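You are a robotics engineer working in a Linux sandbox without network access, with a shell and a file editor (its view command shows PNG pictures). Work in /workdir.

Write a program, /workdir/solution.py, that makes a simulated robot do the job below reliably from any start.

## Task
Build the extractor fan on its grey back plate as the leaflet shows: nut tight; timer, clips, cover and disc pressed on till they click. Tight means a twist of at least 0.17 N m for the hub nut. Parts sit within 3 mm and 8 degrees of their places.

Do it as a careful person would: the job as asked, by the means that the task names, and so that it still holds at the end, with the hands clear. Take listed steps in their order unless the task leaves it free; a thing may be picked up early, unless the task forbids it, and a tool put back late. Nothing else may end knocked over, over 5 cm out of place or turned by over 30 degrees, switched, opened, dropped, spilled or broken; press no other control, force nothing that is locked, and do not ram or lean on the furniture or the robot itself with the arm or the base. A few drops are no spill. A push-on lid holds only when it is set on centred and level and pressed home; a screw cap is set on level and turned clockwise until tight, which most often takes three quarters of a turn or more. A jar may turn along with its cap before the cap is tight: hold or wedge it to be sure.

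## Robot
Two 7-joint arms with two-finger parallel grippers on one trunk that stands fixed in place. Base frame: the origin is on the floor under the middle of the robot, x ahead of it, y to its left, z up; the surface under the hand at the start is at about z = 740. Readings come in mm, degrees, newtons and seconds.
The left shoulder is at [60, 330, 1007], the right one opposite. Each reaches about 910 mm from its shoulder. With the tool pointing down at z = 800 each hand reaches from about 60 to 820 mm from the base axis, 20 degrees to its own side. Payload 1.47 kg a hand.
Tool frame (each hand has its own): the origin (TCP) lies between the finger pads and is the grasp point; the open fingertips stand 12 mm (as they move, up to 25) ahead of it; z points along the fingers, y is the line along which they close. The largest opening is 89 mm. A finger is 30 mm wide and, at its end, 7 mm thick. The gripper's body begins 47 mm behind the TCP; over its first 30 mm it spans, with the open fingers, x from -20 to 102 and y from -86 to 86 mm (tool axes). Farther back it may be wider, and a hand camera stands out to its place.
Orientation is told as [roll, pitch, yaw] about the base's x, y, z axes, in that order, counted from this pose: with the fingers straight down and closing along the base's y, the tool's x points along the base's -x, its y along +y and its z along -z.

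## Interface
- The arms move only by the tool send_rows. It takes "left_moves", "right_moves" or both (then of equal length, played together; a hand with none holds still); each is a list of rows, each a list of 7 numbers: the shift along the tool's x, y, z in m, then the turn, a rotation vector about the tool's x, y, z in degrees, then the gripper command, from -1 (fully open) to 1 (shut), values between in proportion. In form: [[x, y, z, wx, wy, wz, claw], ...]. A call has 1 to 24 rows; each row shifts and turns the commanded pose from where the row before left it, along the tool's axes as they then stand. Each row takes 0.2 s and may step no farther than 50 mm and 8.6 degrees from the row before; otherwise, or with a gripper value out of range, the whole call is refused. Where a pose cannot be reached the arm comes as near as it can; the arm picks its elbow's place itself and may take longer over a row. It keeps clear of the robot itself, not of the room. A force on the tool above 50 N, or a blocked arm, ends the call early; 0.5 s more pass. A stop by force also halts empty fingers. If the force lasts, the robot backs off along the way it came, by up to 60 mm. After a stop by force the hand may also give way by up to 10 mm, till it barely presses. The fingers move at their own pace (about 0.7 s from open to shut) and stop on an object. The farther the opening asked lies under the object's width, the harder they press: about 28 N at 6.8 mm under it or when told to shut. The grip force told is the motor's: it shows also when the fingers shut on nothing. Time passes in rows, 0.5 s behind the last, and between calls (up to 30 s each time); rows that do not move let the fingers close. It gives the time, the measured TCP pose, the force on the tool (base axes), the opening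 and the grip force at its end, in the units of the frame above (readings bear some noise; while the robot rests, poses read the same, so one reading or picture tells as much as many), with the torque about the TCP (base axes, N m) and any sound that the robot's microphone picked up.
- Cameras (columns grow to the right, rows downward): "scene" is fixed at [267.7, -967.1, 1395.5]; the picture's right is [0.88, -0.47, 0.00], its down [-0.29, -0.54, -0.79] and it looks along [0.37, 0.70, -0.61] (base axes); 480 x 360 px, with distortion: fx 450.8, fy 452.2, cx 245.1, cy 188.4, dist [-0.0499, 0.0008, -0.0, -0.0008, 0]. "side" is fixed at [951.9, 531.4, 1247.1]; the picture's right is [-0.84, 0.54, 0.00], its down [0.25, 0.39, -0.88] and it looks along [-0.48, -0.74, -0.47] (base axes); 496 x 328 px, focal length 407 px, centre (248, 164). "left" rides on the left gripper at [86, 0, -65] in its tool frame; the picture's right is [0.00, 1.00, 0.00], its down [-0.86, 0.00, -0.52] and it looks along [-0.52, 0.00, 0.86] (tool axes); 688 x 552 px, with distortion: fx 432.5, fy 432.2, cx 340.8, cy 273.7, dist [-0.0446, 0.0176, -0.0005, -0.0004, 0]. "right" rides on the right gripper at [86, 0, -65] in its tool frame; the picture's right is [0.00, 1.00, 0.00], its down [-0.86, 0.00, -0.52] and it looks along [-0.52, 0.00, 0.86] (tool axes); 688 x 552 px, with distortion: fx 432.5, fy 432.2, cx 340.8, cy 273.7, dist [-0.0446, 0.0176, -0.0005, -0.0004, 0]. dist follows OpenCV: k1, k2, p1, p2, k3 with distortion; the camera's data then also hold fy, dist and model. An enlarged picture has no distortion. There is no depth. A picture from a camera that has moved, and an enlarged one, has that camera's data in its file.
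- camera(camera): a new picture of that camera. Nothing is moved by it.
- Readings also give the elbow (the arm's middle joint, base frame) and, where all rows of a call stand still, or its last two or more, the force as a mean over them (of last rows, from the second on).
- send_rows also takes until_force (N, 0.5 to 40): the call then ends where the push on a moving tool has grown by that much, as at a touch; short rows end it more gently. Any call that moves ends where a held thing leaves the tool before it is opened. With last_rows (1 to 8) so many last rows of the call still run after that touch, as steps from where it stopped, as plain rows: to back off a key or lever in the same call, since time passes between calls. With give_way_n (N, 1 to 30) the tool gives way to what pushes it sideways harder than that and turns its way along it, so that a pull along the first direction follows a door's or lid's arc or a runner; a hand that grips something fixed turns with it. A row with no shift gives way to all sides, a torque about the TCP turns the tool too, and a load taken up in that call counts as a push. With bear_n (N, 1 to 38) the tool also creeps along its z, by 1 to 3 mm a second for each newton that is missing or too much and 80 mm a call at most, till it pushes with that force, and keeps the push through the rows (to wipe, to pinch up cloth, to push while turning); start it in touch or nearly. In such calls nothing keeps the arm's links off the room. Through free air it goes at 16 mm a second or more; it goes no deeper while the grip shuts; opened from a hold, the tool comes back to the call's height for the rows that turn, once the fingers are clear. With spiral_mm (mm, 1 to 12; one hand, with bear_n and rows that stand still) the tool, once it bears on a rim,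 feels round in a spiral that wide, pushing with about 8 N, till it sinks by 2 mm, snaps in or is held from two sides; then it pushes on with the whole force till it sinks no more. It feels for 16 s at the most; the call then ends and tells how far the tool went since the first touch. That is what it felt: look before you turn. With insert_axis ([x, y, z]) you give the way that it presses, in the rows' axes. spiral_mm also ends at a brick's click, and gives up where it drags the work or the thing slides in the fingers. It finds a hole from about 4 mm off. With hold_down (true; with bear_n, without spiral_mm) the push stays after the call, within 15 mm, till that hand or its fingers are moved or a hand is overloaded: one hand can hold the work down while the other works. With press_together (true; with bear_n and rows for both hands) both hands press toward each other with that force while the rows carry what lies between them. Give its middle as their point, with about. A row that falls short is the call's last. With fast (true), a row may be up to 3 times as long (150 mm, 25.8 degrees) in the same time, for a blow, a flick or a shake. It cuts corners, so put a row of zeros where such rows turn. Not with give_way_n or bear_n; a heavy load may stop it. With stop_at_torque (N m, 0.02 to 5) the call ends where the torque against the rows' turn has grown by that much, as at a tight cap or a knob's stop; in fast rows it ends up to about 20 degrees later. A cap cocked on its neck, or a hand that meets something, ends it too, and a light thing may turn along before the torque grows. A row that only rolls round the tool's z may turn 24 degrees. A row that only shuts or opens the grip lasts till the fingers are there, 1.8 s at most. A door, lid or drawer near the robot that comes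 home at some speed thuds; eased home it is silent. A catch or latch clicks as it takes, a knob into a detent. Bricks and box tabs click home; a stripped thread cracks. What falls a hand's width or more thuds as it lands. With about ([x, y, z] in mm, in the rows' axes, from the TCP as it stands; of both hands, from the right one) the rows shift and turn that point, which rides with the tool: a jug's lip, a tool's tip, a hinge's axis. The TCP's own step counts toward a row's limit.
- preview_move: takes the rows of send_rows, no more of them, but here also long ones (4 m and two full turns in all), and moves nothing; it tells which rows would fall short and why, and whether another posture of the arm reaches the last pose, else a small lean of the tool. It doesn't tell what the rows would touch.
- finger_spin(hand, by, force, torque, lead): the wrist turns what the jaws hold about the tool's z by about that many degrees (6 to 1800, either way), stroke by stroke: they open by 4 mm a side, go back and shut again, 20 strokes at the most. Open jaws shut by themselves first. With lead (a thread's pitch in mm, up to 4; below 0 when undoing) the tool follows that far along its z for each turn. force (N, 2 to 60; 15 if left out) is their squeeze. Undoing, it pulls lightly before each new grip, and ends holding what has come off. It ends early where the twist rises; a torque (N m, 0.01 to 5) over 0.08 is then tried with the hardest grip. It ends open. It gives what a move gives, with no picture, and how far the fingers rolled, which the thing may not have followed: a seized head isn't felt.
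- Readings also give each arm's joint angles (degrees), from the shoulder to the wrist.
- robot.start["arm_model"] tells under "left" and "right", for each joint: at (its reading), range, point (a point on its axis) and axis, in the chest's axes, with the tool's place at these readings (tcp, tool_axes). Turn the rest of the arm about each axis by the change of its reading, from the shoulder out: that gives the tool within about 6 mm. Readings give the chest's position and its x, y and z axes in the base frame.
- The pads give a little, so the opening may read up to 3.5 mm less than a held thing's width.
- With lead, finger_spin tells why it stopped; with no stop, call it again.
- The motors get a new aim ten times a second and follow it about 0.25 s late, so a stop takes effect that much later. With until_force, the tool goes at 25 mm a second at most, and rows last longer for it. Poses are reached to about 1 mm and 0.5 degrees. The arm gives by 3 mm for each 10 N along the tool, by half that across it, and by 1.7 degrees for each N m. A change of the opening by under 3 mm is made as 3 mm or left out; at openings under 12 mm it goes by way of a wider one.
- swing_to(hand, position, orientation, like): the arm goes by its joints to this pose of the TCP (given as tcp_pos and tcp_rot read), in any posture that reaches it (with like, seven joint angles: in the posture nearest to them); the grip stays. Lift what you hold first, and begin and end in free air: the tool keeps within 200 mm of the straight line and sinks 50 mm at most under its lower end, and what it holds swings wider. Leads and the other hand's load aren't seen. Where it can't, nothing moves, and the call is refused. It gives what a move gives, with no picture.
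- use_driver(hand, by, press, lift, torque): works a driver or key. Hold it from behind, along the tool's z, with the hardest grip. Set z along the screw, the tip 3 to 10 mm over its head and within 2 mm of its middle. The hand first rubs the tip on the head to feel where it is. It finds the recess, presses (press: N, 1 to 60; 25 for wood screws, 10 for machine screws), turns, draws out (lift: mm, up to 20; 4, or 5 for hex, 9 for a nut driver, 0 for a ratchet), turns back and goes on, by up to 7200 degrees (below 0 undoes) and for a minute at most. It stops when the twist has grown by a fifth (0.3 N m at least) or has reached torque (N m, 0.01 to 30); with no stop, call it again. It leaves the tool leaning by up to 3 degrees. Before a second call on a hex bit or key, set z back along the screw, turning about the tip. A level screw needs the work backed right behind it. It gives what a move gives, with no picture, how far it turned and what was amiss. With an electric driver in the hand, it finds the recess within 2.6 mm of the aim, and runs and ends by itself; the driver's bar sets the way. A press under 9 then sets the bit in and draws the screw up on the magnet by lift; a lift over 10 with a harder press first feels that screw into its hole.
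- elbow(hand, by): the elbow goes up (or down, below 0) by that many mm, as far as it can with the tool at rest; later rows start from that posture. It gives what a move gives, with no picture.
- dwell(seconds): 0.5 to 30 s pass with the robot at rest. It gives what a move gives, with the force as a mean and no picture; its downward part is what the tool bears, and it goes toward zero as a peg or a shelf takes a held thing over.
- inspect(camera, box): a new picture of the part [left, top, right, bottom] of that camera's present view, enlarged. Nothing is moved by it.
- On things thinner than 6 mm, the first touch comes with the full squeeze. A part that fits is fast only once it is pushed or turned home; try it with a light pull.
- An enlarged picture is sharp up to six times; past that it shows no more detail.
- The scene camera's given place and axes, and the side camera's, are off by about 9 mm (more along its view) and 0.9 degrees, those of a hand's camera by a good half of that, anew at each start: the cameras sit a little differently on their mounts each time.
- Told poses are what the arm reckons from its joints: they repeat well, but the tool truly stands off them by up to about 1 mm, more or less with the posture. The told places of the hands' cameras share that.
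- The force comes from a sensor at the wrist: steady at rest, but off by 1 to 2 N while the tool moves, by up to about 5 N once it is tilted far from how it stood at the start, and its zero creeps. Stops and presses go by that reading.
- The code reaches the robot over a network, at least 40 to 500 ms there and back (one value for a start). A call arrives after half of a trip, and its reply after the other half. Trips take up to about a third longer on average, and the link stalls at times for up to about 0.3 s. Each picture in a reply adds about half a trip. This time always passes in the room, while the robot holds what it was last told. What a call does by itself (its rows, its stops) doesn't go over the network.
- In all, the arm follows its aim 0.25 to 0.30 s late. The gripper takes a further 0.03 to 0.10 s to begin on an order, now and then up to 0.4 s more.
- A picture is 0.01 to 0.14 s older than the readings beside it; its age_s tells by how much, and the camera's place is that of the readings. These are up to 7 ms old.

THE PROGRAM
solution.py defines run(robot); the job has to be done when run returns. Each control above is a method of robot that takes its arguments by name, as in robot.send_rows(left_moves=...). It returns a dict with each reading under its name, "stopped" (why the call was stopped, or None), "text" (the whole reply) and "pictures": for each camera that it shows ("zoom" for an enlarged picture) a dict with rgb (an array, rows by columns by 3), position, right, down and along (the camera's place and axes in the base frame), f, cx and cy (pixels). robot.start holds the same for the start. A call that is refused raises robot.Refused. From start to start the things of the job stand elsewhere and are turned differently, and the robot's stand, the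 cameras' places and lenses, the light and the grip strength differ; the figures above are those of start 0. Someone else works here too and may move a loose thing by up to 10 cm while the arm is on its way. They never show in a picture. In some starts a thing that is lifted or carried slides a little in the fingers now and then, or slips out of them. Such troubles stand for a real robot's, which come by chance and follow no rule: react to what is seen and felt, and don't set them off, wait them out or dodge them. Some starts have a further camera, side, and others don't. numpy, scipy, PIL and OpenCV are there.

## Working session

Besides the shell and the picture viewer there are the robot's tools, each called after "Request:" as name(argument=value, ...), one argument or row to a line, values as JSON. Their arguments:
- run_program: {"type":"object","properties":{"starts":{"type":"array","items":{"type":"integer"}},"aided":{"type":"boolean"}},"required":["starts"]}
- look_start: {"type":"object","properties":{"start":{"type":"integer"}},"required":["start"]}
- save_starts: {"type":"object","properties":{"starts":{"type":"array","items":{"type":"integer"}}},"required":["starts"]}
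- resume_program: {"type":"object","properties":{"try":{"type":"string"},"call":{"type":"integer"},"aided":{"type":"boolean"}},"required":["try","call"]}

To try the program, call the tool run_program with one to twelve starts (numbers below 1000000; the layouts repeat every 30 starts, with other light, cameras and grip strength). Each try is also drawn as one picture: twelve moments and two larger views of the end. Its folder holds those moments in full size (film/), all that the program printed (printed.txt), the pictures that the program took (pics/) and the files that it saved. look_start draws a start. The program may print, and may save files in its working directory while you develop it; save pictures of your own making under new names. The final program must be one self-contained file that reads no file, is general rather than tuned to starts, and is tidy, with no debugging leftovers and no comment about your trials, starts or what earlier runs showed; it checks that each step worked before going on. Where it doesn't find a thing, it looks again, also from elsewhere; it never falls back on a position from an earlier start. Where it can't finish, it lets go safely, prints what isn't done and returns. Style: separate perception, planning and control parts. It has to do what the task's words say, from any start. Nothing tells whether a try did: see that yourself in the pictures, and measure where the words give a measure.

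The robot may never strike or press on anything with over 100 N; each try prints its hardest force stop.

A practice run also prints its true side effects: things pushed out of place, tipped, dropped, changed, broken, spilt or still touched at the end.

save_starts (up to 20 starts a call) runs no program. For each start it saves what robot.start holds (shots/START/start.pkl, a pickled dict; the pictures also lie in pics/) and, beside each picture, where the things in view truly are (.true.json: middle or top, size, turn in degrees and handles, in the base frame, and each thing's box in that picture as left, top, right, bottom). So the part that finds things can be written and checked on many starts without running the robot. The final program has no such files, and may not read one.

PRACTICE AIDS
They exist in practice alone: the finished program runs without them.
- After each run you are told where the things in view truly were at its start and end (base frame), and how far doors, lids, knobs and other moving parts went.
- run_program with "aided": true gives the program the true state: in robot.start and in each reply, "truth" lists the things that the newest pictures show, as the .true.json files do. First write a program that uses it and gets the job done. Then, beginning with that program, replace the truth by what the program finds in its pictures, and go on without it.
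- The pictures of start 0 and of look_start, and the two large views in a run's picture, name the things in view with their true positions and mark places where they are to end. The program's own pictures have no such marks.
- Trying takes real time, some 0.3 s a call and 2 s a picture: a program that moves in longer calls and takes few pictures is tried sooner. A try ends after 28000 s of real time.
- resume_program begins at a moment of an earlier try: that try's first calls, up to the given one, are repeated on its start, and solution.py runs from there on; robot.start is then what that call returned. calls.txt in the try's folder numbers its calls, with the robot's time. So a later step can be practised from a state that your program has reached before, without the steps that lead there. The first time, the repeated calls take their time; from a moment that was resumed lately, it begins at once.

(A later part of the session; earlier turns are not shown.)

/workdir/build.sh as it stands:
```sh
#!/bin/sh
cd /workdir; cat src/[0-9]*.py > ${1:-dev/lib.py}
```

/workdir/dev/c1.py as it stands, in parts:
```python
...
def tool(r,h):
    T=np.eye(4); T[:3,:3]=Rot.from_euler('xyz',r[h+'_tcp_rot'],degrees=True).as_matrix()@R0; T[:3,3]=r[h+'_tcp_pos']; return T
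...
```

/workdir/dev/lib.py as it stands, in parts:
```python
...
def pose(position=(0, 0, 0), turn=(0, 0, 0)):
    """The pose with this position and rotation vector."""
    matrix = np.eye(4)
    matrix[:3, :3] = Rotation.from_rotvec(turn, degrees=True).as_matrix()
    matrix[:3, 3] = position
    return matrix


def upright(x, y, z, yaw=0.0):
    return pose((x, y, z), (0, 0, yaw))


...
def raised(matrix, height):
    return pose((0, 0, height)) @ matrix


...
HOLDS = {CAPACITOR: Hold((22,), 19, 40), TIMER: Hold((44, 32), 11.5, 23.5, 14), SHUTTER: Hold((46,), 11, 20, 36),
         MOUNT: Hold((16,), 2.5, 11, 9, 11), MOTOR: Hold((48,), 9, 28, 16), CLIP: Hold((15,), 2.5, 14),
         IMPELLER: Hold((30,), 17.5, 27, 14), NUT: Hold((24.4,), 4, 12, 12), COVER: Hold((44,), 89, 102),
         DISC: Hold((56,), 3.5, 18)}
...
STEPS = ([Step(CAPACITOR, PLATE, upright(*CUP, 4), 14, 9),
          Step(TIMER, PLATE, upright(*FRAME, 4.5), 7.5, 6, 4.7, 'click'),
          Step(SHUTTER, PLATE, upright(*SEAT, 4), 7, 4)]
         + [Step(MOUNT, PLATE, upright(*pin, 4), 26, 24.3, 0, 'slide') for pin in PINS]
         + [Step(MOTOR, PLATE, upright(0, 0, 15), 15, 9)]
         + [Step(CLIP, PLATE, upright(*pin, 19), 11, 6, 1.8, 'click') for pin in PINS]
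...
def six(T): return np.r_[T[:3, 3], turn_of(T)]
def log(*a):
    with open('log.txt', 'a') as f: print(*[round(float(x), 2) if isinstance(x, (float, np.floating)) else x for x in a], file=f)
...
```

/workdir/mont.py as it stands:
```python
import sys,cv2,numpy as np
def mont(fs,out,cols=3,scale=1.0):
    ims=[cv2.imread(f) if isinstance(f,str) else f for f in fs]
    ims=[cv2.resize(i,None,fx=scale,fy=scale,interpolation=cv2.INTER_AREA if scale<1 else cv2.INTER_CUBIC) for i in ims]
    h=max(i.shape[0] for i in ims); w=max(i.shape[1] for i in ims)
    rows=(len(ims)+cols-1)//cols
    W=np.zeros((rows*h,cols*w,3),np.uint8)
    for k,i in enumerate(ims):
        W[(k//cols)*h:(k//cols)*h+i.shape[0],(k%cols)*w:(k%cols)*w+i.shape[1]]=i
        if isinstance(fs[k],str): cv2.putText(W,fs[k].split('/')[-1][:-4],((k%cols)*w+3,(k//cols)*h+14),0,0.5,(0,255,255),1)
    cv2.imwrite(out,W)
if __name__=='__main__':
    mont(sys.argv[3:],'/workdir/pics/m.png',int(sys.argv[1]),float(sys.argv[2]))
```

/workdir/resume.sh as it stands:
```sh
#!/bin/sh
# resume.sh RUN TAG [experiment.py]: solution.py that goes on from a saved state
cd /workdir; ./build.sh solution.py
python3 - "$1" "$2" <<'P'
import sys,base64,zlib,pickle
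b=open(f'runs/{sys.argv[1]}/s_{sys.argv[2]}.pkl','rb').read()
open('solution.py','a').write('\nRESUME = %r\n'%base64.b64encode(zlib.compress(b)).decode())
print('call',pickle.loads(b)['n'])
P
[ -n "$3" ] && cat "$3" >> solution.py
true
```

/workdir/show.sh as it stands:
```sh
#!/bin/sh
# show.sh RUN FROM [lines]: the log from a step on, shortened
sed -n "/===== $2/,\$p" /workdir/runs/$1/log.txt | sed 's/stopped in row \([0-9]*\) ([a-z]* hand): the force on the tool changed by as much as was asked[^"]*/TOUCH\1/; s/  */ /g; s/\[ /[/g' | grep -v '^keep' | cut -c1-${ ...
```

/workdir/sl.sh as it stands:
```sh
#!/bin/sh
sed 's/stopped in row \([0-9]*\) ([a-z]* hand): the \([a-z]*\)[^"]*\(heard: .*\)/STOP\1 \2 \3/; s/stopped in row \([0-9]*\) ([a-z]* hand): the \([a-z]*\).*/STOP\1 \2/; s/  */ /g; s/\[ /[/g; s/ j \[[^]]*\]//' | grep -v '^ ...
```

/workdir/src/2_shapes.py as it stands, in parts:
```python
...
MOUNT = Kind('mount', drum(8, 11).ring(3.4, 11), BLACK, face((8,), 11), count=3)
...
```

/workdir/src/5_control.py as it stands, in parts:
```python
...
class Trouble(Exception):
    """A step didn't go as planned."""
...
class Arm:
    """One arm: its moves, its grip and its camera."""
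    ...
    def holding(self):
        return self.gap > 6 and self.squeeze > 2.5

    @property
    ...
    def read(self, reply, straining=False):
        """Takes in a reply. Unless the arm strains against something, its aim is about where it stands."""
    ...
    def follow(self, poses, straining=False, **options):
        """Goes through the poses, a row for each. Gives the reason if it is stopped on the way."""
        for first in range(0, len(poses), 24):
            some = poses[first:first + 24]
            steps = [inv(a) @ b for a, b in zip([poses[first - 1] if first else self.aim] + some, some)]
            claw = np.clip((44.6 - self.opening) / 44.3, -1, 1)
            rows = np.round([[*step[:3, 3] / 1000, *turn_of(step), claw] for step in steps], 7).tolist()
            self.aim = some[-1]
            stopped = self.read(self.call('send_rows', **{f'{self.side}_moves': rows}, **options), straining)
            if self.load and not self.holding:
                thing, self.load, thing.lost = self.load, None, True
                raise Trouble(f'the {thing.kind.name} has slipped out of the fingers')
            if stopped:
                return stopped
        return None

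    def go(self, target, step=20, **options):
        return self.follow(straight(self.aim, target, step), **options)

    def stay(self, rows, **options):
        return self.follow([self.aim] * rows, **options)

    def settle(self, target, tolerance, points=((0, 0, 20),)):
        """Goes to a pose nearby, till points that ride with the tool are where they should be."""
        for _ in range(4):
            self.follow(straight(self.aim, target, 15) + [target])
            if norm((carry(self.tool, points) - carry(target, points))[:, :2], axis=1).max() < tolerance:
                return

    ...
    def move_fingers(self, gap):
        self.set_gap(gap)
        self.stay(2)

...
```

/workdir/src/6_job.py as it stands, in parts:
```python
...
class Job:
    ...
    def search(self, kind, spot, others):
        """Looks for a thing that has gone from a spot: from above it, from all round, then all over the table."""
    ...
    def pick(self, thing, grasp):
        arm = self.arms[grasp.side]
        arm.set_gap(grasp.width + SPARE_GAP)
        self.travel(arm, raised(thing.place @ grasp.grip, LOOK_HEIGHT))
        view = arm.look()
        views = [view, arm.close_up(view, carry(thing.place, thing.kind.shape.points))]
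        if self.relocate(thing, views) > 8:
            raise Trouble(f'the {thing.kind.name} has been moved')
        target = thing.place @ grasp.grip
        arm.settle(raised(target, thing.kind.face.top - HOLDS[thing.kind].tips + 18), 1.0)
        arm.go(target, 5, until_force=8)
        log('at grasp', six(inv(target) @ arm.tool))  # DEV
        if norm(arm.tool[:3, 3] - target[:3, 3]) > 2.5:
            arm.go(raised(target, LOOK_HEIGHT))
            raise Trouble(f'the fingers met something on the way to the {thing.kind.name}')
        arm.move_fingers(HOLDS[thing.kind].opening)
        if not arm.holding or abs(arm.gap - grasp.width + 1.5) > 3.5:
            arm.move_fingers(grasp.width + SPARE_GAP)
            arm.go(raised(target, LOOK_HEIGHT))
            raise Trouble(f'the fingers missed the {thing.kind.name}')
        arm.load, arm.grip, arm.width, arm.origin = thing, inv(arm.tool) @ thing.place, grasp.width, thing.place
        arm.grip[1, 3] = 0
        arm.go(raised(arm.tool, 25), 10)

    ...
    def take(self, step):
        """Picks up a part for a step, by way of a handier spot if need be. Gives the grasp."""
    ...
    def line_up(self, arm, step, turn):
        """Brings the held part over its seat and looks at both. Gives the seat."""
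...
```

```bash
cd /workdir; python3 - <<'P'
import cv2
a=cv2.imread('runs/028_start13/k019_held_mount.jpg'); 
import glob,os
fs=sorted(glob.glob('runs/028_start13/pics/*right.png')); print(len(fs), fs[-16:])
P
python3 mont.py 2 0.7 runs/028_start13/k019_held_mount.jpg runs/028_start13/k022_seated_mount.jpg runs/028_start13/k023_search_.jpg runs/028_start13/k024_search_.jpg;  ./show.sh 028_start13 mount 40 400 | ./sl.sh 150 | tail -10
```

```text
26 ['runs/028_start13/pics/080_right.png', 'runs/028_start13/pics/097_right.png', 'runs/028_start13/pics/119_right.png', 'runs/028_start13/pics/128_right.png', 'runs/028_start13/pics/135_right.png', 'runs/028_start13/pics/139_right.png', 'runs/028_start13/pics/148_right.png', 'runs/028_start13/pics/157_right.png', 'runs/028_start13/pics/167_right.png', 'runs/028_start13/pics/176_right.png', 'runs/028_start13/pics/180_right.png', 'runs/028_start13/pics/183_right.png', 'runs/028_start13/pics/202_right.png', 'runs/028_start13/pics/205_right.png', 'runs/028_start13/pics/209_right.png', 'runs/028_start13/pics/212_right.png']
 . 248.4 r [351.5 -192. 802.3] [0. 0. -149.3] F [0. -0.6 1. ] T 0.0 g 8.8 0.0 TOUCH5
 . 249.8 r [351.5 -191.8 801.9] [0.2 0.2 -149.3] F [0.6 -0.1 6.1] T 0.0 g 9.2 0.0
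 . 251.2 r [351.6 -191.8 801.8] [0.2 0.3 -149.3] F [-1.1 -1.3 11.2] T 0.0 g 9.2 0.1
pushed 21.35 False
 . 252.6 r [350.5 -192.1 836. ] [0.2 -0.1 -149.3] F [0. -0.4 0.3] T 0.0 g 8.8 0.1
TROUBLE the mount is not on its seat
 . 255.1 r [315.5 -208.5 1009.4] [0.4 30.9 -154.5] F [0. -0.5 0. ] T 0.03 g 88.7 0.1
 . 256.3 r [315.6 -208.4 1009.3] [0.4 30.9 -154.5] F [0. -0.6 -0.1] T 0.03 g 88.7 0.1
 . 261.4 r [299.8 -440.2 1060.1] [0.1 0.2 -179.8] F [0. -0.5 0.2] T -0.01 g 88.7 0.1
 . 266.0 l [326.3 -11.2 1009.1] [0.3 30.8 128.2] F [1. 1.3 0. ] T -0.13 g 88.7 0.1
```

View /workdir/pics/m.png

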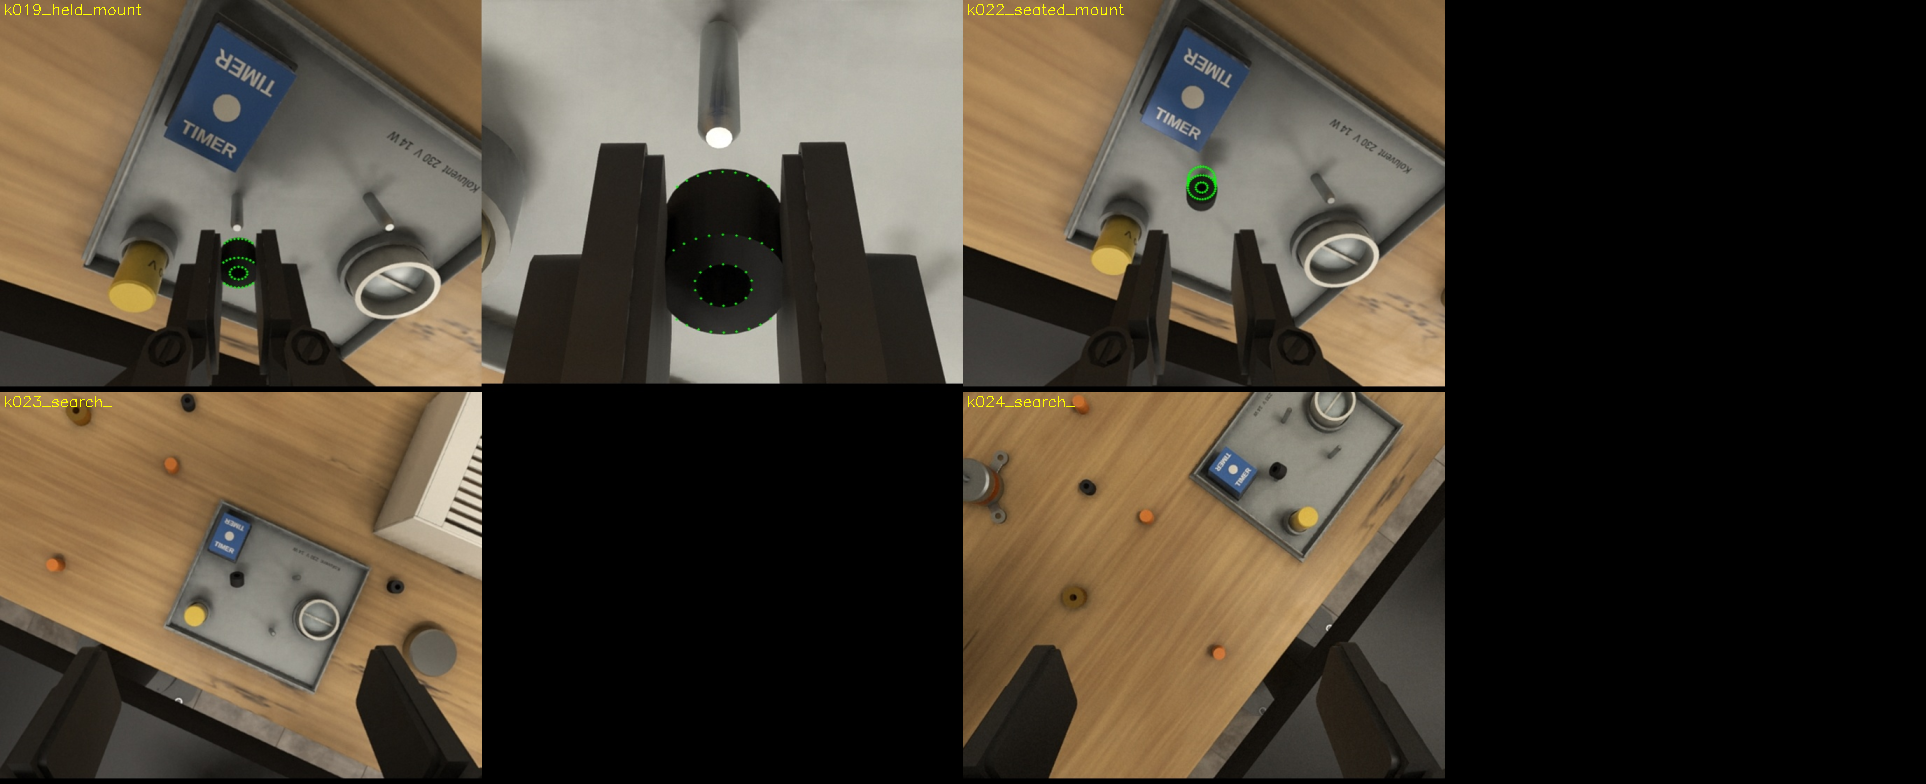

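```bash
cd /workdir; cat > dev/mounts.py <<'P'
import sys,re,glob
for f in sorted(sum([glob.glob(f'/workdir/runs/{p}*/log.txt') for p in sys.argv[1:]],[])):
    L=[re.sub(r'\s+',' ',l).replace('[ ','[') for l in open(f)]; step=None
    for i,l in enumerate(L):
        if l.startswith('====='): step=l.split()[1]
        if step=='mount' and l.startswith(('down','slid','seated','pushed','over seat','held')):
            n=[float(x) for x in re.findall(r'-?\d+\.?\d*',l)]
            m=re.search(r'F \[(\S+) (\S+) (\S+)\] T \S+ g (\S+) (\S+)',L[i-1].replace(' ]',']'))
            if l.startswith('held'): print('\n'+f.split('/')[-2],'held',n[:3],end=' ')
            elif l.startswith(('down','slid')): print(l.split()[0],n[:3],'F',m.group(3),'g',m.group(4),m.group(5),end=' ')
            elif l.startswith('seated'): print('seated',n[6],end=' ')
P
python3 dev/mounts.py 026 027 028
```

```text
026_start10 held [-0.51, 0.07, 0.53] down [0.32, -0.37, 22.41] F 0. g 14.4 11.0 slid [0.82, 0.6, 10.01] F 0.1 g 14.7 14.8 seated 0.9 
026_start10 held [-0.5, -0.33, 0.3] down [-0.23, 0.01, 22.36] F -0.4 g 15.7 16.4 slid [0.2, 0.27, 10.36] F 0.1 g 16.0 16.6 seated 0.9 
026_start10 held [-0.19, 0.45, -0.13] down [0.44, -0.17, 22.7] F -0.2 g 14.7 12.6 slid [0.03, 0.32, 9.9] F 0.4 g 14.7 13.5 seated 0.91 
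026_start4 held [-0.99, 0.1, 0.65] down [-0.13, -0.11, 22.78] F -0.3 g 13.3 8.9 slid [-0.29, 0.44, 14.18] F 7.1 g 14.8 13.6 seated 0.87 
026_start4 held [-0.79, 0.36, 0.24] down [-0.12, 0.09, 22.52] F 0.1 g 15.6 14.7 slid [-0.4, -0.34, 10.42] F 0.1 g 15.6 15.8 seated 0.86 
026_start4 held [-0.68, 0.29, 0.56] down [0.36, -0.21, 22.28] F 0.1 g 15.1 12.5 slid [-0.21, -0.22, 10.48] F 0.3 g 15.6 14.1 seated 0.81 
026_start8 held [-0.71, 0.4, 0.21] down [0.16, -0.01, 22.12] F 0.1 g 14.8 13.6 slid [0.07, 0.43, 10.22] F 0.3 g 14.8 14.1 seated 0.81 
026_start8 held [-0.38, 0.27, 0.33] down [0.84, 0.09, 22.71] F 0.1 g 15.6 15.7 slid [-0.61, -0.3, 10.71] F 0.2 g 16.0 16.6 seated 0.75 
026_start8 held [-0.88, 0.39, 0.29] down [0.08, 0.12, -0.69] F 1.8 g 15.6 15.6 seated 0.82 
028_start11 held [-0.77, 0.37, 0.49] down [0.52, -0.3, 21.45] F 0.2 g 15.6 12.0 slid [1.15, 0.16, 15.55] F 13.2 g 16.1 13.2 seated 0.76 
028_start11 held [-0.87, 0.32, 0.63] down [0.01, 0.61, 24.21] F 0.3 g 14.1 8.9 slid [-0.08, 0.45, 16.11] F 8.8 g 16.1 13.3 seated 0.81 
028_start11 held [-0.96, -0.25, 0.5] down [-0.09, 0.38, -0.12] F 0.6 g 14.7 11.3 seated 0.78 
028_start13 held [-3.03, -0.08, 2.51] down [0.45, -0.42, 23.46] F 0.6 g 13.6 7.8 slid [1.84, -0.05, 16.65] F 12. g 15.0 12.2 seated 0.31 
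028_start2 held [-0.4, 0.19, 0.61] down [0.1, 0.21, -0.38] F 0.5 g 15.9 12.5 seated 0.86 
028_start2 held [-0.96, -0.0, 0.48] down [-0.17, -0.42, 21.38] F 0.3 g 14.9 11.2 slid [-0.3, -0.15, 9.78] F 0. g 14.9 11.3 seated 0.86 
028_start2 held [-0.64, 0.23, 0.41] down [-0.35, -0.07, 22.05] F 0.3 g 15.1 11.6 slid [0.62, 0.36, 10.65] F 0.8 g 15.7 13.2 seated 0.86 
028_start5 held [-0.98, -0.14, -0.45] down [0.15, -0.5, 25.96] F 0.2 g 13.3 7.7 
028_start5 held [0.08, 0.02, -0.12] down [0.39, 0.69, 26.02] F 0.3 g 13.3 7.3 
028_start5 held [-0.06, -0.18, 0.11] down [-0.31, -0.01, 25.7] F 2.6 g 13.3 7.3 
028_start5 held [-0.39, -0.09, -0.62] down [-0.01, 0.13, 26.1] F 1.3 g 13.3 7.5 
028_start5 held [-0.02, 0.24, -0.01] down [-0.19, 0.29, 26.28] F 0.7 g 13.3 7.5 
028_start5 held [0.13, -0.09, -0.27] down [-0.17, 0.54, 26.42] F 0.4 g 13.3 7.4 
028_start5 held [-2.63, -0.19, 0.94] down [0.86, 0.02, 24.0] F 0.3 g 13.3 7.2 slid [1.29, -0.05, 13.1] F 2.8 g 13.3 6.3 seated 0.2 
028_start5 held [-0.86, -0.36, 0.42] down [-0.07, -0.18, 23.0] F 0.2 g 15.7 12.8 slid [-0.17, -0.39, 11.1] F 0.3 g 16.1 16.2 seated 0.86 
028_start5 held [-0.94, 0.3, 0.04] down [0.34, -0.2, 22.02] F 0. g 14.3 9.9 slid [0.32, 0.12, 10.52] F 0. g 14.7 12.7 seated 0.78 
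028_start7 held [-0.2, -0.39, 0.43] down [-0.2, 0.15, -0.24] F 0.4 g 15.8 14.9 seated 0.85 
028_start7 held [-0.55, -0.26, 0.86] down [0.11, 0.35, -0.04] F 0.3 g 15.2 11.5 seated 0.82 
028_start7 held [-0.66, 0.32, 0.46] down [0.14, 0.57, 23.13] F -0.1 g 14.5 9.9 slid [-0.39, -0.0, 10.43] F 0. g 14.9 11.8 seated 0.84 
028_start9 held [-0.79, -0.19, 0.26] down [-0.39, 0.12, 21.8] F 0.4 g 13.2 7.4 slid [-0.61, -0.49, 10.3] F 0.2 g 14.8 12.8 seated 0.84 
028_start9 held [-0.47, -0.28, 0.43] down [0.1, -0.22, 22.63] F 0. g 13.7 9.9 slid [-0.46, 0.65, 11.03] F 0.2 g 15.7 14.7 seated 0.83 
028_start9 held [-0.44, -0.26, 0.19] down [0.04, 0.15, 23.46] F -0.3 g 14.3 11.3 slid [0.12, -0.13, 11.56] F -0.3 g 14.8 12.8 seated 0.84 
```

```bash
cd /workdir; for r in 028_start5 028_start9; do echo "## $r"; grep -B6 -A2 "passed its limit" runs/$r/log.txt | sed 's/stops so far: [0-9], the hardest at [0-9]* N//' | ./sl.sh 130; done; grep -h "passed its limit" runs/028_start9/log.txt | cut -c100-700
```

```text
## 028_start5
 . 167.9 r [437.6 -295.9 804. ] [0. -0.4 179.3] F [0.1 0. 0. ] T 0.01 g 14.0 0.1
 . 169.6 r [438.5 -296.1 800. ] [0. -0.5 179.3] F [0.2 0. 0.2] T 0.01 g 14.0 0.0 STOP4 force
 . 171.2 r [438.1 -295.9 799.9] [0.2 0.2 179.3] F [-0.3 0.3 5.2] T -0.01 g 14.0 0.6
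 . 172.8 r [438. -296.2 799.2] [0.2 0.3 179.3] F [-1.6 -0.7 11.1] T 0.0 g 14.0 0.1
 . 174.3 r [437.8 -296.3 798. ] [0.1 0.5 179.3] F [-2.3 -0.5 16.3] T -0.01 g 14.0 0.4
 . 175.9 r [437.9 -295.8 796.9] [0.1 0.5 179.3] F [-4.7 -0.8 22.6] T 0.01 g 14.3 1.0
 . 177.3 r [437.5 -295.5 793.8] [0. 0.7 179.3] F [0.3 0.2 -0.3] T 0.02 g 14.0 0.0 heard: snap STOP3 force
pushed 0.1 True
 . 179.2 r [438.3 -295.8 848.4] [-0.1 -0.1 179.3] F [0.4 0.1 -0.2] T 0.0 g 14.0 0.1 
--
 . 607.8 r [351.8 -219.1 813.9] [0.1 -0.1 -152.2] F [1.1 0.4 0.1] T 0.01 g 0.0 22.6 
 . 609.2 r [351.8 -219.1 813.1] [0.1 -0.2 -152.1] F [1. 0.3 0.2] T 0.0 g 0.0 22.7 
 . 611.5 r [352.5 -218.7 798.7] [0.1 -0.1 -152.1] F [0.9 0.3 0.3] T -0.01 g 0.0 21.9 STOP7 force
 . 613.0 r [352.5 -218.3 798.3] [0.2 0.1 -152.2] F [1.1 -0.7 8.2] T -0.02 g 0.0 21.8 
 . 614.5 r [352.8 -218.6 798. ] [0.2 0.3 -152.2] F [-0.1 0.5 14.7] T -0.01 g 0.0 22.2 
 . 616.1 r [352.7 -218.9 797.8] [0. 0.8 -152.2] F [-1.4 0.2 22. ] T 0.0 g 0.0 22.2 
 . 618.2 r [351.5 -219. 797.6] [0. 0.7 -152.3] F [-0.1 0.2 2. ] T -0.01 g 0.0 22.1 heard: snap STOP3 force
pushed -0.51 True
 . 620.0 r [352.6 -218.9 852.2] [0. 0.1 -152.3] F [0.8 0.3 -0.3] T -0.01 g 0.0 22.8 
## 028_start9
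 . 140.7 r [482.8 -209.3 800.1] [-0.1 -0.4 163.2] F [0. -0.1 0.6] T 0.01 g 14.0 0.1 STOP4 force
 . 142.1 r [482.7 -209.4 800. ] [-0.3 -0.2 163.2] F [-0.8 -0.1 5.4] T 0.02 g 14.0 0.0
 . 143.4 r [482.7 -209.2 799.2] [-0.3 -0.1 163.2] F [-2.4 -0.9 11.9] T 0.01 g 14.0 0.1
 . 144.8 r [482.3 -209.2 797.8] [-0.3 0.4 163.3] F [-3.5 -0.4 16.6] T 0.01 g 14.0 0.1
 . 146.1 r [482.2 -209.3 797.4] [-0.5 0.6 163.3] F [-3.4 0.3 21.1] T 0.0 g 14.0 0.4
 . 147.5 r [481.8 -209.2 796.5] [-0.5 0.7 163.2] F [-3.8 -0.3 26.6] T 0.02 g 14.3 0.8
 . 148.6 r [482.6 -209.8 793.9] [-0.4 0.5 163.3] F [-0.4 -0.1 0.6] T 0.01 g 14.0 0.4 heard: snap STOP2 force
pushed -0.16 True
 . 150.1 r [482.1 -209.5 848.9] [0. 0.4 163.3] F [-0.1 0.2 -0.2] T 0.01 g 14.0 0.1 
  12 -19 136   7  33  27] heard: snap stops so far: 1, the hardest at 50 N stopped in row 2 (right hand): the force on the tool passed its limit at 50 N (the readings are from after the stop); the commanded pose is now the measured one
```

```bash
cd /workdir; mkdir -p dev/x; cat > dev/x/mount1.py <<'P'


def experiment(job):
    step = STEPS[3]; arm = job.builder
    HOLDS[MOUNT].opening = 13.0
    grasp = job.take(step)
    thing = arm.load
    seat = job.line_up(arm, step, grasp.turn)
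    arm.load = None
    for opening in (13.0, 14.0, 12.0):
        if opening != 13.0:
            arm.go(raised(seat, -1) @ inv(arm.grip), 3, until_force=5)
            arm.move_fingers(22); arm.go(seat @ inv(arm.grip)); arm.move_fingers(opening)
            arm.go(raised(seat, 34) @ inv(arm.grip), 5)
        log('OPEN', opening, arm.gap, arm.squeeze)
        for dx, dy in ((0, 0), (0.7, 0), (-0.7, 0), (0, 0.7), (0, -0.7), (0, 0)):
            off = pose(arm.tool[:3, :3] @ (dx, dy, 0))
            arm.settle(off @ raised(seat, 29) @ inv(arm.grip), 0.55)
            g0 = arm.gap, arm.squeeze
            stop = arm.go(off @ raised(seat, 6) @ inv(arm.grip), 3, until_force=5)
            log('TRY', opening, dx, dy, six(inv(seat) @ arm.tool @ arm.grip)[:3], g0, arm.gap, arm.squeeze, arm.force, bool(stop))
            arm.go(raised(seat, 34) @ inv(arm.grip), 5)
        arm.load = thing; thing.place = arm.tool @ arm.grip
        try:
            seat = job.line_up(arm, step, grasp.turn)
        except Trouble as t:
            log('TROUBLE', t); return
        arm.load = None
P
./resume.sh 028_start13 3_112 dev/x/mount1.py
```

```text
call 112
```

Request:
resume_program(
  try="028_start13",
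  call=112,
)

```text
start 13: the program ran to its end; ended at 387 s after 102 calls; force stops 0; side effects: ef mount2 is still touched; picture: runs/029_start13/film.png
truly, at the start (base frame, mm): fan back plate middle [351.0, -233.0, 755.0], turned 91.0 degrees; motor mount middle [427.0, -366.0, 745.0], turned -5.0 degrees; motor mount middle [521.0, -48.0, 745.0], turned -33.0 degrees; motor mount middle [469.0, -218.0, 745.0], turned 69.0 degrees; fan motor middle [624.0, 17.0, 773.0], turned -85.0 degrees; impeller middle [610.0, 172.0, 753.0], turned -120.0 degrees; draught shutter middle [367.0, 322.0, 750.0], turned 45.0 degrees; capacitor middle [406.0, 4.0, 760.0], turned -17.0 degrees; push clip middle [280.0, 12.0, 747.0], turned -90.0 degrees; push clip middle [444.0, -63.0, 747.0], turned -12.0 degrees; push clip middle [586.0, -120.0, 747.0], turned -64.0 degrees; hub nut middle [455.0, 64.0, 746.0], turned 85.0 degrees; timer module middle [394.0, 226.0, 752.0], turned 178.0 degrees; grille cover middle [564.0, -412.0, 791.0], turned 92.0 degrees; trim disc middle [374.0, -435.0, 749.0], turned -60.0 degrees
truly, at the end (base frame, mm): fan back plate middle [353.0, -232.0, 755.0], turned 92.0 degrees; motor mount middle [427.0, -366.0, 745.0], turned -5.0 degrees; motor mount middle [521.0, -48.0, 745.0], turned -33.0 degrees; motor mount middle [299.0, -440.0, 1037.0], turned 68.0 degrees; fan motor middle [624.0, 17.0, 773.0], turned -85.0 degrees; impeller middle [610.0, 172.0, 753.0], turned -120.0 degrees; draught shutter middle [355.0, -294.0, 754.0], turned -87.0 degrees; capacitor middle [301.0, -166.0, 764.0], turned -29.0 degrees; push clip middle [280.0, 12.0, 747.0], turned -90.0 degrees; push clip middle [444.0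, -63.0, 747.0], turned -12.0 degrees; push clip middle [586.0, -120.0, 747.0], turned -64.0 degrees; hub nut middle [455.0, 64.0, 746.0], turned 85.0 degrees; timer module middle [396.0, -161.0, 756.0], turned 92.0 degrees; grille cover middle [564.0, -412.0, 791.0], turned 92.0 degrees; trim disc middle [374.0, -435.0, 749.0], turned -60.0 degrees
```

```bash
cd /workdir; grep -E "^(OPEN|TRY|held|TROUBLE)" runs/029_start13/log.txt | ./sl.sh
```

```text
held mount [-0.89 -0.09 0.42 -0.07 0.19 0. ] 0.8
OPEN 13.0 13.9 3.4
TRY 13.0 0 0 [0.4 0.66 14.62] (13.9, 3.4) 15.0 5.3 [-0.5 -1. 0.1] True
TRY 13.0 0.7 0 [0.25 -0.68 5.32] (15.0, 5.5) 15.0 5.0 [0.2 -0.5 -0.1] False
TRY 13.0 -0.7 0 [-0.78 -0.15 5.82] (15.0, 5.1) 15.0 5.1 [0.1 -0.5 0.5] False
TRY 13.0 0 0.7 [-0.5 -0.67 11.32] (15.0, 5.1) 15.0 5.3 [-0.7 -0.9 -0.1] True
TRY 13.0 0 -0.7 [0.04 0.47 6.72] (15.0, 5.1) 15.0 4.8 [0.2 -0.2 1.2] False
TRY 13.0 0 0 [0.25 -0.27 5.62] (15.0, 5.1) 15.0 5.0 [0. -0.6 0.4] False
held mount [2.39 0.12 -0.98 0.13 -5.95 0.01] 0.87
OPEN 14.0 15.0 2.6
TRY 14.0 0 0 [-0.04 -0.34 6.11] (15.0, 3.1) 15.0 3.1 [0.2 -0.2 0.1] False
TRY 14.0 0.7 0 [0.58 0.1 6.11] (15.0, 2.7) 15.0 3.2 [0. -0.3 -0.2] False
TRY 14.0 -0.7 0 [-0.92 -0.15 5.32] (15.0, 3.0) 15.0 2.9 [0.3 -0.2 -0.2] False
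TRY 14.0 0 0.7 [0.28 -0.27 21.82] (15.0, 3.0) 15.0 2.9 [-0.1 -0.6 0. ] True
TRY 14.0 0 -0.7 [-0.23 0.04 6.82] (15.0, 2.9) 15.0 3.1 [0.4 0. 0. ] False
TRY 14.0 0 0 [0.5 -0.12 5.43] (15.0, 2.8) 15.0 3.5 [-0.2 -0.7 0. ] False
held mount [1.05 -0. -1.25 0.01 -5.36 0. ] 0.8
OPEN 12.0 15.0 8.5
TRY 12.0 0 0 [-0.02 -0.34 6.02] (15.0, 8.8) 15.0 8.3 [0.4 -0.6 0.1] False
TRY 12.0 0.7 0 [0.96 0.15 6.41] (15.0, 8.5) 15.0 8.7 [0.1 -0.4 0.2] False
TRY 12.0 -0.7 0 [-0.19 -0.1 5.93] (15.0, 8.8) 15.0 8.1 [0. -0.4 -0.1] False
TRY 12.0 0 0.7 [0.63 -0.67 6.21] (15.0, 8.4) 15.0 8.3 [0. -0.4 0. ] False
TRY 12.0 0 -0.7 [0.08 0.4 6.42] (15.0, 8.6) 15.0 8.1 [-0.1 -0.3 0.1] False
TRY 12.0 0 0 [0.59 -0.67 7.01] (15.0, 8.6) 15.0 8.4 [0. -0.5 0. ] False
held mount [-0.04 -0.01 1.68 -0.04 -0.06 -0.01] 0.74
```

```bash
cd /workdir; cat > dev/x/mount1.py <<'P'


def experiment(job):
    step = STEPS[3]; arm = job.builder
    grasp = job.take(step)
    thing = arm.load
    for k, (mode, dx, dy) in enumerate([(m, x, y) for (x, y) in ((0, 0), (0.8, 0), (-0.8, 0), (0, 0.8), (0, -0.8), (0.6, 0.6), (1.2, 0)) for m in 'AB']):
        seat = job.line_up(arm, step, grasp.turn)
        off = pose(arm.tool[:3, :3] @ (dx, dy, 0))
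        arm.settle(off @ raised(seat, 29) @ inv(arm.grip), 0.55)
        arm.load = None
        info = []
        def note(tag): info.append((tag, six(inv(seat) @ arm.tool @ arm.grip)[:3].round(1).tolist(), arm.gap, arm.squeeze, arm.force[2].item()))
        if mode == 'A':
            arm.go(off @ raised(seat, 24.5) @ inv(arm.grip), 2, until_force=4); note('tip')
            arm.move_fingers(14.6); note('loose')
            arm.go(off @ raised(seat, 10) @ inv(arm.grip), 3, until_force=5); note('down')
        else:
            arm.go(off @ raised(seat, 20) @ inv(arm.grip), 2, until_force=3); note('tip')
        arm.move_fingers(24)
        arm.grip = inv(grasp.grip)
        tool = seat @ grasp.grip
        arm.go(tool, 6, until_force=6); arm.move_fingers(11); note('regrip')
        log('TRY', mode, dx, dy, *info)
        if arm.squeeze < 3: return
        arm.load = thing
        arm.go(raised(tool, 34), 6)
        spot = job.work.place @ upright(0, 0, 4) ; spot[:3, :3] = seat[:3, :3]
        arm.go(raised(spot, 34) @ grasp.grip); arm.go(raised(spot, 0.3) @ grasp.grip, 8)
        arm.load = None; arm.move_fingers(24); arm.move_fingers(11); arm.load = thing
        arm.go(raised(arm.tool, 30))
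P
./resume.sh 028_start13 3_112 dev/x/mount1.py
```

```text
call 112
```

Request:
resume_program(
  try="028_start13",
  call=112,
)

```text
start 13: the program ran to its end; ended at 281 s after 44 calls; force stops 0; side effects: ef mount2 is still touched; picture: runs/030_start13/film.png
truly, at the start (base frame, mm): fan back plate middle [351.0, -233.0, 755.0], turned 91.0 degrees; motor mount middle [427.0, -366.0, 745.0], turned -5.0 degrees; motor mount middle [521.0, -48.0, 745.0], turned -33.0 degrees; motor mount middle [469.0, -218.0, 745.0], turned 69.0 degrees; fan motor middle [624.0, 17.0, 773.0], turned -85.0 degrees; impeller middle [610.0, 172.0, 753.0], turned -120.0 degrees; draught shutter middle [367.0, 322.0, 750.0], turned 45.0 degrees; capacitor middle [406.0, 4.0, 760.0], turned -17.0 degrees; push clip middle [280.0, 12.0, 747.0], turned -90.0 degrees; push clip middle [444.0, -63.0, 747.0], turned -12.0 degrees; push clip middle [586.0, -120.0, 747.0], turned -64.0 degrees; hub nut middle [455.0, 64.0, 746.0], turned 85.0 degrees; timer module middle [394.0, 226.0, 752.0], turned 178.0 degrees; grille cover middle [564.0, -412.0, 791.0], turned 92.0 degrees; trim disc middle [374.0, -435.0, 749.0], turned -60.0 degrees
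truly, at the end (base frame, mm): fan back plate middle [351.0, -233.0, 755.0], turned 91.0 degrees; motor mount middle [427.0, -366.0, 745.0], turned -5.0 degrees; motor mount middle [297.0, -439.0, 1038.0], turned 72.0 degrees; fan motor middle [624.0, 17.0, 773.0], turned -85.0 degrees; impeller middle [610.0, 172.0, 753.0], turned -120.0 degrees; draught shutter middle [352.0, -295.0, 754.0], turned -89.0 degrees; capacitor middle [299.0, -166.0, 764.0], turned -31.0 degrees; push clip middle [280.0, 12.0, 747.0], turned -90.0 degrees; push clip middle [586.0, -120.0, 747.0], turned -64.0 degrees; hub nut middle [455.0, 64.0, 746.0], turned 85.0 degrees; timer module middle [394.0, -162.0, 756.0], turned 91.0 degrees; grille cover middle [564.0, -412.0, 791.0], turned 92.0 degrees; trim disc middle [374.0, -435.0, 749.0], turned -60.0 degrees
Stopped: the mount has slipped out of the fingers.
Not done: mount, mount, mount, motor, clip, clip, clip, impeller, nut, cover, disc
```

```bash
cd /workdir; grep -E "^(OPEN|TRY|TROUBLE)" runs/030_start13/log.txt | tr -d "'(),"
```

```text
TRY A 0 0 tip [-0.0 -0.2 24.4] 13.6 8.1 0.4 loose [0.1 -0.1 24.6] 13.6 7.7 0.4 down [0.1 -0.1 22.8] 13.6 7.8 0.4 regrip [0.1 0.2 0.4] 15.0 13.7 0.0
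TRY B 0 0 tip [-0.9 -0.1 22.6] 13.6 8.0 0.3 regrip [-0.1 0.1 0.6] 15.0 10.8 0.5
```

```bash
cd /workdir; tail -16 runs/030_start13/log.txt | ./sl.sh 140
```

```text
 . 258.2 r [353.9 -191. 804. ] [-0.1 0.2 -149.2] F [0.2 -0.5 0.5] T -0.01 g 13.6 8.0
 . 259.4 r [353.9 -191. 804. ] [0.1 -0.2 -149.2] F [0. -0.7 0.4] T 0.0 g 13.6 7.9
 . 260.6 r [353.9 -191. 804. ] [0.1 -0.2 -149.2] F [0. -0.7 0.5] T -0.01 g 13.6 7.8
 . 261.8 r [352.7 -190.5 804.1] [0.1 -0.2 -149.2] F [-0.1 -0.6 0.4] T 0.0 g 13.6 7.8
 . 263.6 r [352.6 -191.4 797.6] [0.1 -0.2 -149.2] F [-0.2 -0.5 0.3] T 0.0 g 13.6 8.0 STOP5 force
 . 265.1 r [352.6 -191.4 797.7] [0.1 -0.2 -149.2] F [-0.1 -0.4 0.2] T 0.0 g 23.1 0.1
 . 266.9 r [351.6 -191.2 772.7] [-0.1 0.2 -149.7] F [0. -0.6 0.2] T 0.0 g 23.1 0.0
 . 268.3 r [351. -192.2 772.9] [-0.1 0.3 -149.7] F [0.5 0. 0.5] T 0.0 g 15.0 10.8
TRY B 0 0 ('tip', [-0.9, -0.1, 22.6], 13.6, 8.0, 0.3) ('regrip', [-0.1, 0.1, 0.6], 15.0, 10.8, 0.5)
 . 270.3 r [351.6 -192.5 806.3] [0.1 0. -149.2] F [0.5 -0.7 0.5] T -0.01 g 15.0 10.8
 . 271.5 r [351.3 -231.9 805.5] [0.1 0. -149.2] F [-0.1 -0.5 0.3] T -0.01 g 15.0 10.6
 . 273.3 r [351.8 -231.8 771.9] [-0.1 0.2 -149.2] F [-0.2 -0.5 0.2] T -0.01 g 15.0 11.5
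 . 274.7 r [351.8 -231.7 772.1] [-0.1 0.3 -149.2] F [-0.2 -0.5 0.4] T 0.0 g 24.1 0.0
 . 276.2 r [351.8 -231.7 772.1] [-0.1 0.3 -149.2] F [-0.1 -0.5 0.4] T 0.0 g 13.6 10.0
 . 277.4 r [351.3 -231.9 802.9] [-0.1 0.3 -149.2] F [0. -0.6 0. ] T -0.01 g 15.0 0.0
 . 281.1 r [299.4 -439.4 1059.8] [0. 0. 179.7] F [-0.1 -0.6 0.1] T 0.0 g 13.6 9.5
```

```bash
cd /workdir; python3 - <<'P'
import re
s=open('src/5_control.py').read()
s=s.replace("""        return self.gap > 6 and self.squeeze > 2.5
""","""        return self.squeeze > 2.5 and abs(self.gap - self.width + 1.5) < 3.5
""")
s=s.replace("""            if self.load and not self.holding:
                thing, self.load, thing.lost = self.load, None, True
                raise Trouble(f'the {thing.kind.name} has slipped out of the fingers')
            if stopped:
                return stopped
        return None
""","""            if self.load and not self.holding:
                self.check_grip()
            if stopped:
                return stopped
        return None

    def check_grip(self):
        \"\"\"Lets the fingers settle. What has slipped is gone, or hangs from them by a thinner part.\"\"\"
        self.read(self.robot.dwell(seconds=1))
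        if not self.holding:
            thing, thing.lost = self.load, True
            if self.gap > 4 and self.squeeze > 2.5:
                self.grip, self.width = pose((0, 0, 25)) @ self.grip, self.gap + 1.5
            else:
                self.load = None
            raise Trouble(f'the {thing.kind.name} has slipped from the fingers')
""")
open('src/5_control.py','w').write(s)
s=open('src/6_job.py').read()
s=s.replace("""        arm.move_fingers(HOLDS[thing.kind].opening)
        if not arm.holding or abs(arm.gap - grasp.width + 1.5) > 3.5:
""","""        arm.width = grasp.width
        arm.move_fingers(HOLDS[thing.kind].opening)
        if not arm.holding:
""")
s=s.replace("arm.load, arm.grip, arm.width, arm.origin = thing, inv(arm.tool) @ thing.place, grasp.width, thing.place","arm.load, arm.grip, arm.origin = thing, inv(arm.tool) @ thing.place, thing.place")
open('src/6_job.py','w').write(s)
s=open('dev/x/mount1.py').read()
s=s.replace("(0.6, 0.6), (1.2, 0)) for m in 'AB']","(0.6, 0.6), (1.2, 0), (-1.2, 0), (0, 1.2), (0, -1.2), (0, 0), (1.6, 0), (0, 1.6)) for m in 'B']")
open('dev/x/mount1.py','w').write(s)
P
./resume.sh 028_start13 3_112 dev/x/mount1.py
```

```text
call 112
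```

Request:
resume_program(
  try="028_start13",
  call=112,
)

```text
start 13: the program ran to its end; ended at 274 s after 38 calls; force stops 0; side effects: none; picture: runs/031_start13/film.png
truly, at the start (base frame, mm): fan back plate middle [351.0, -233.0, 755.0], turned 91.0 degrees; motor mount middle [427.0, -366.0, 745.0], turned -5.0 degrees; motor mount middle [521.0, -48.0, 745.0], turned -33.0 degrees; motor mount middle [469.0, -218.0, 745.0], turned 69.0 degrees; fan motor middle [624.0, 17.0, 773.0], turned -85.0 degrees; impeller middle [610.0, 172.0, 753.0], turned -120.0 degrees; draught shutter middle [367.0, 322.0, 750.0], turned 45.0 degrees; capacitor middle [406.0, 4.0, 760.0], turned -17.0 degrees; push clip middle [280.0, 12.0, 747.0], turned -90.0 degrees; push clip middle [444.0, -63.0, 747.0], turned -12.0 degrees; push clip middle [586.0, -120.0, 747.0], turned -64.0 degrees; hub nut middle [455.0, 64.0, 746.0], turned 85.0 degrees; timer module middle [394.0, 226.0, 752.0], turned 178.0 degrees; grille cover middle [564.0, -412.0, 791.0], turned 92.0 degrees; trim disc middle [374.0, -435.0, 749.0], turned -60.0 degrees
truly, at the end (base frame, mm): fan back plate middle [352.0, -235.0, 755.0], turned 91.0 degrees; motor mount middle [427.0, -366.0, 745.0], turned -5.0 degrees; motor mount middle [358.0, -178.0, 751.0], turned 51.0 degrees; fan motor middle [624.0, 17.0, 773.0], turned -85.0 degrees; impeller middle [610.0, 172.0, 753.0], turned -120.0 degrees; draught shutter middle [353.0, -297.0, 754.0], turned -90.0 degrees; capacitor middle [301.0, -167.0, 764.0], turned -31.0 degrees; push clip middle [280.0, 12.0, 747.0], turned -90.0 degrees; push clip middle [586.0, -120.0, 747.0], turned -64.0 degrees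; hub nut middle [455.0, 64.0, 746.0], turned 85.0 degrees; timer module middle [396.0, -164.0, 756.0], turned 90.0 degrees; grille cover middle [564.0, -412.0, 791.0], turned 92.0 degrees; trim disc middle [374.0, -435.0, 749.0], turned -60.0 degrees
Stopped: the mount has slipped from the fingers.
Not done: mount, mount, mount, motor, clip, clip, clip, impeller, nut, cover, disc
```

```bash
cd /workdir; grep -E "^(OPEN|TRY|TROUBLE)" runs/031_start13/log.txt | tr -d "'(),"; grep -E "^held" runs/031_start13/log.txt | ./sl.sh
```

```text
TRY B 0 0 tip [-0.3 -0.1 22.7] 13.6 7.9 0.1 regrip [-0.1 -0.0 -0.1] 15.3 14.3 0.2
TRY B 0.8 0 tip [0.8 -0.5 22.3] 13.6 8.9 0.5 regrip [2.2 0.1 11.5] 11.9 3.2 4.1
held mount [-0.85 -0.22 0.62 -0.04 0.19 0. ] 0.68
held mount [-3.28 -0.04 4.29 -0.01 -0.14 -0. ] 0.67
```

```bash
cd /workdir; ls runs/028_start7 | grep s_3; cat > dev/x/mount1.py <<'P'


def experiment(job):
    step = STEPS[3]; arm = job.builder
    HOLDS[MOUNT].opening = 13.0
    Arm.holding = property(lambda self: self.squeeze > 1.0 and abs(self.gap - self.width + 1.5) < 3.5)
    grasp = job.take(step)
    thing = arm.load
    for k, (dx, dy) in enumerate(((0, 0), (0.8, 0), (-0.8, 0), (0, 0.8), (0, -0.8), (0.6, 0.6), (1.2, 0), (-1.2, 0), (0, 1.2), (0, -1.2), (0, 0), (0, 0), (1.6, 0), (0, 1.6))):
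        seat = job.line_up(arm, step, grasp.turn)
        off = pose(arm.tool[:3, :3] @ (dx, dy, 0))
        arm.settle(off @ raised(seat, 29) @ inv(arm.grip), 0.55)
        arm.load = None
        info = []
        def note(tag): info.append((tag, six(inv(seat) @ arm.tool @ arm.grip)[:3].round(1).tolist(), arm.gap, arm.squeeze, arm.force[2].item()))
        note('over')
        for force in (5, 8, 12):
            arm.go(off @ raised(seat, 2) @ inv(arm.grip), 3, until_force=force); note('down')
            if info[-1][1][2] < 15: break
        arm.move_fingers(24)
        arm.grip = inv(grasp.grip)
        tool = seat @ grasp.grip
        arm.go(tool, 6, until_force=6); arm.move_fingers(13); note('regrip')
        log('TRY', dx, dy, *info)
        if arm.squeeze < 1: return
        arm.load = thing
        arm.go(raised(tool, 34), 6)
        spot = job.work.place @ upright(0, 0, 4) ; spot[:3, :3] = seat[:3, :3]
        arm.go(raised(spot, 34) @ grasp.grip); arm.go(raised(spot, 0.3) @ grasp.grip, 8)
        arm.load = None; arm.move_fingers(28); arm.move_fingers(13); arm.load = thing
        arm.go(raised(arm.tool, 30))
P
./resume.sh 028_start7 $(ls runs/028_start7 | grep s_3_ | sed 's/s_//; s/.pkl//') dev/x/mount1.py
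```

```text
s_3_105.pkl
call 105
```

Request:
resume_program(
  try="028_start7",
  call=105,
)

```text
start 7: the program ran to its end; ended at 625 s after 240 calls; force stops 0; side effects: none; picture: runs/032_start7/film.png
truly, at the start (base frame, mm): fan back plate middle [557.0, -284.0, 755.0], turned 172.0 degrees; motor mount middle [268.0, 248.0, 745.0], turned -137.0 degrees; motor mount middle [468.0, -149.0, 745.0], turned 152.0 degrees; motor mount middle [424.0, 60.0, 745.0], turned -46.0 degrees; fan motor middle [357.0, -241.0, 773.0], turned -176.0 degrees; impeller middle [451.0, -47.0, 753.0], turned 74.0 degrees; draught shutter middle [263.0, -175.0, 750.0], turned 173.0 degrees; capacitor middle [358.0, -123.0, 760.0], turned -159.0 degrees; push clip middle [265.0, -241.0, 747.0], turned 35.0 degrees; push clip middle [460.0, 175.0, 747.0], turned -47.0 degrees; push clip middle [384.0, 233.0, 747.0], turned -73.0 degrees; hub nut middle [299.0, -92.0, 746.0], turned -177.0 degrees; timer module middle [448.0, 239.0, 752.0], turned -10.0 degrees; grille cover middle [444.0, -557.0, 791.0], turned -65.0 degrees; trim disc middle [353.0, -365.0, 749.0], turned -166.0 degrees
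truly, at the end (base frame, mm): fan back plate middle [558.0, -288.0, 755.0], turned 173.0 degrees; motor mount middle [268.0, 248.0, 745.0], turned -137.0 degrees; motor mount middle [469.0, -146.0, 745.0], turned -179.0 degrees; motor mount middle [424.0, 60.0, 745.0], turned -46.0 degrees; fan motor middle [357.0, -241.0, 773.0], turned -176.0 degrees; impeller middle [451.0, -47.0, 753.0], turned 74.0 degrees; draught shutter middle [620.0, -295.0, 754.0], turned 173.0 degrees; capacitor middle [484.0, -329.0, 764.0], turned 164.0 degrees; push clip middle [265.0, -241.0, 747.0], turned 35.0 degrees; push clip middle [460.0, 175.0, 747.0], turned -47.0 degrees; push clip middle [384.0, 233.0, 747.0], turned -73.0 degrees; hub nut middle [299.0, -92.0, 746.0], turned -177.0 degrees; timer module middle [494.0, -234.0, 756.0], turned -7.0 degrees; grille cover middle [444.0, -557.0, 791.0], turned -65.0 degrees; trim disc middle [353.0, -365.0, 749.0], turned -166.0 degrees
```

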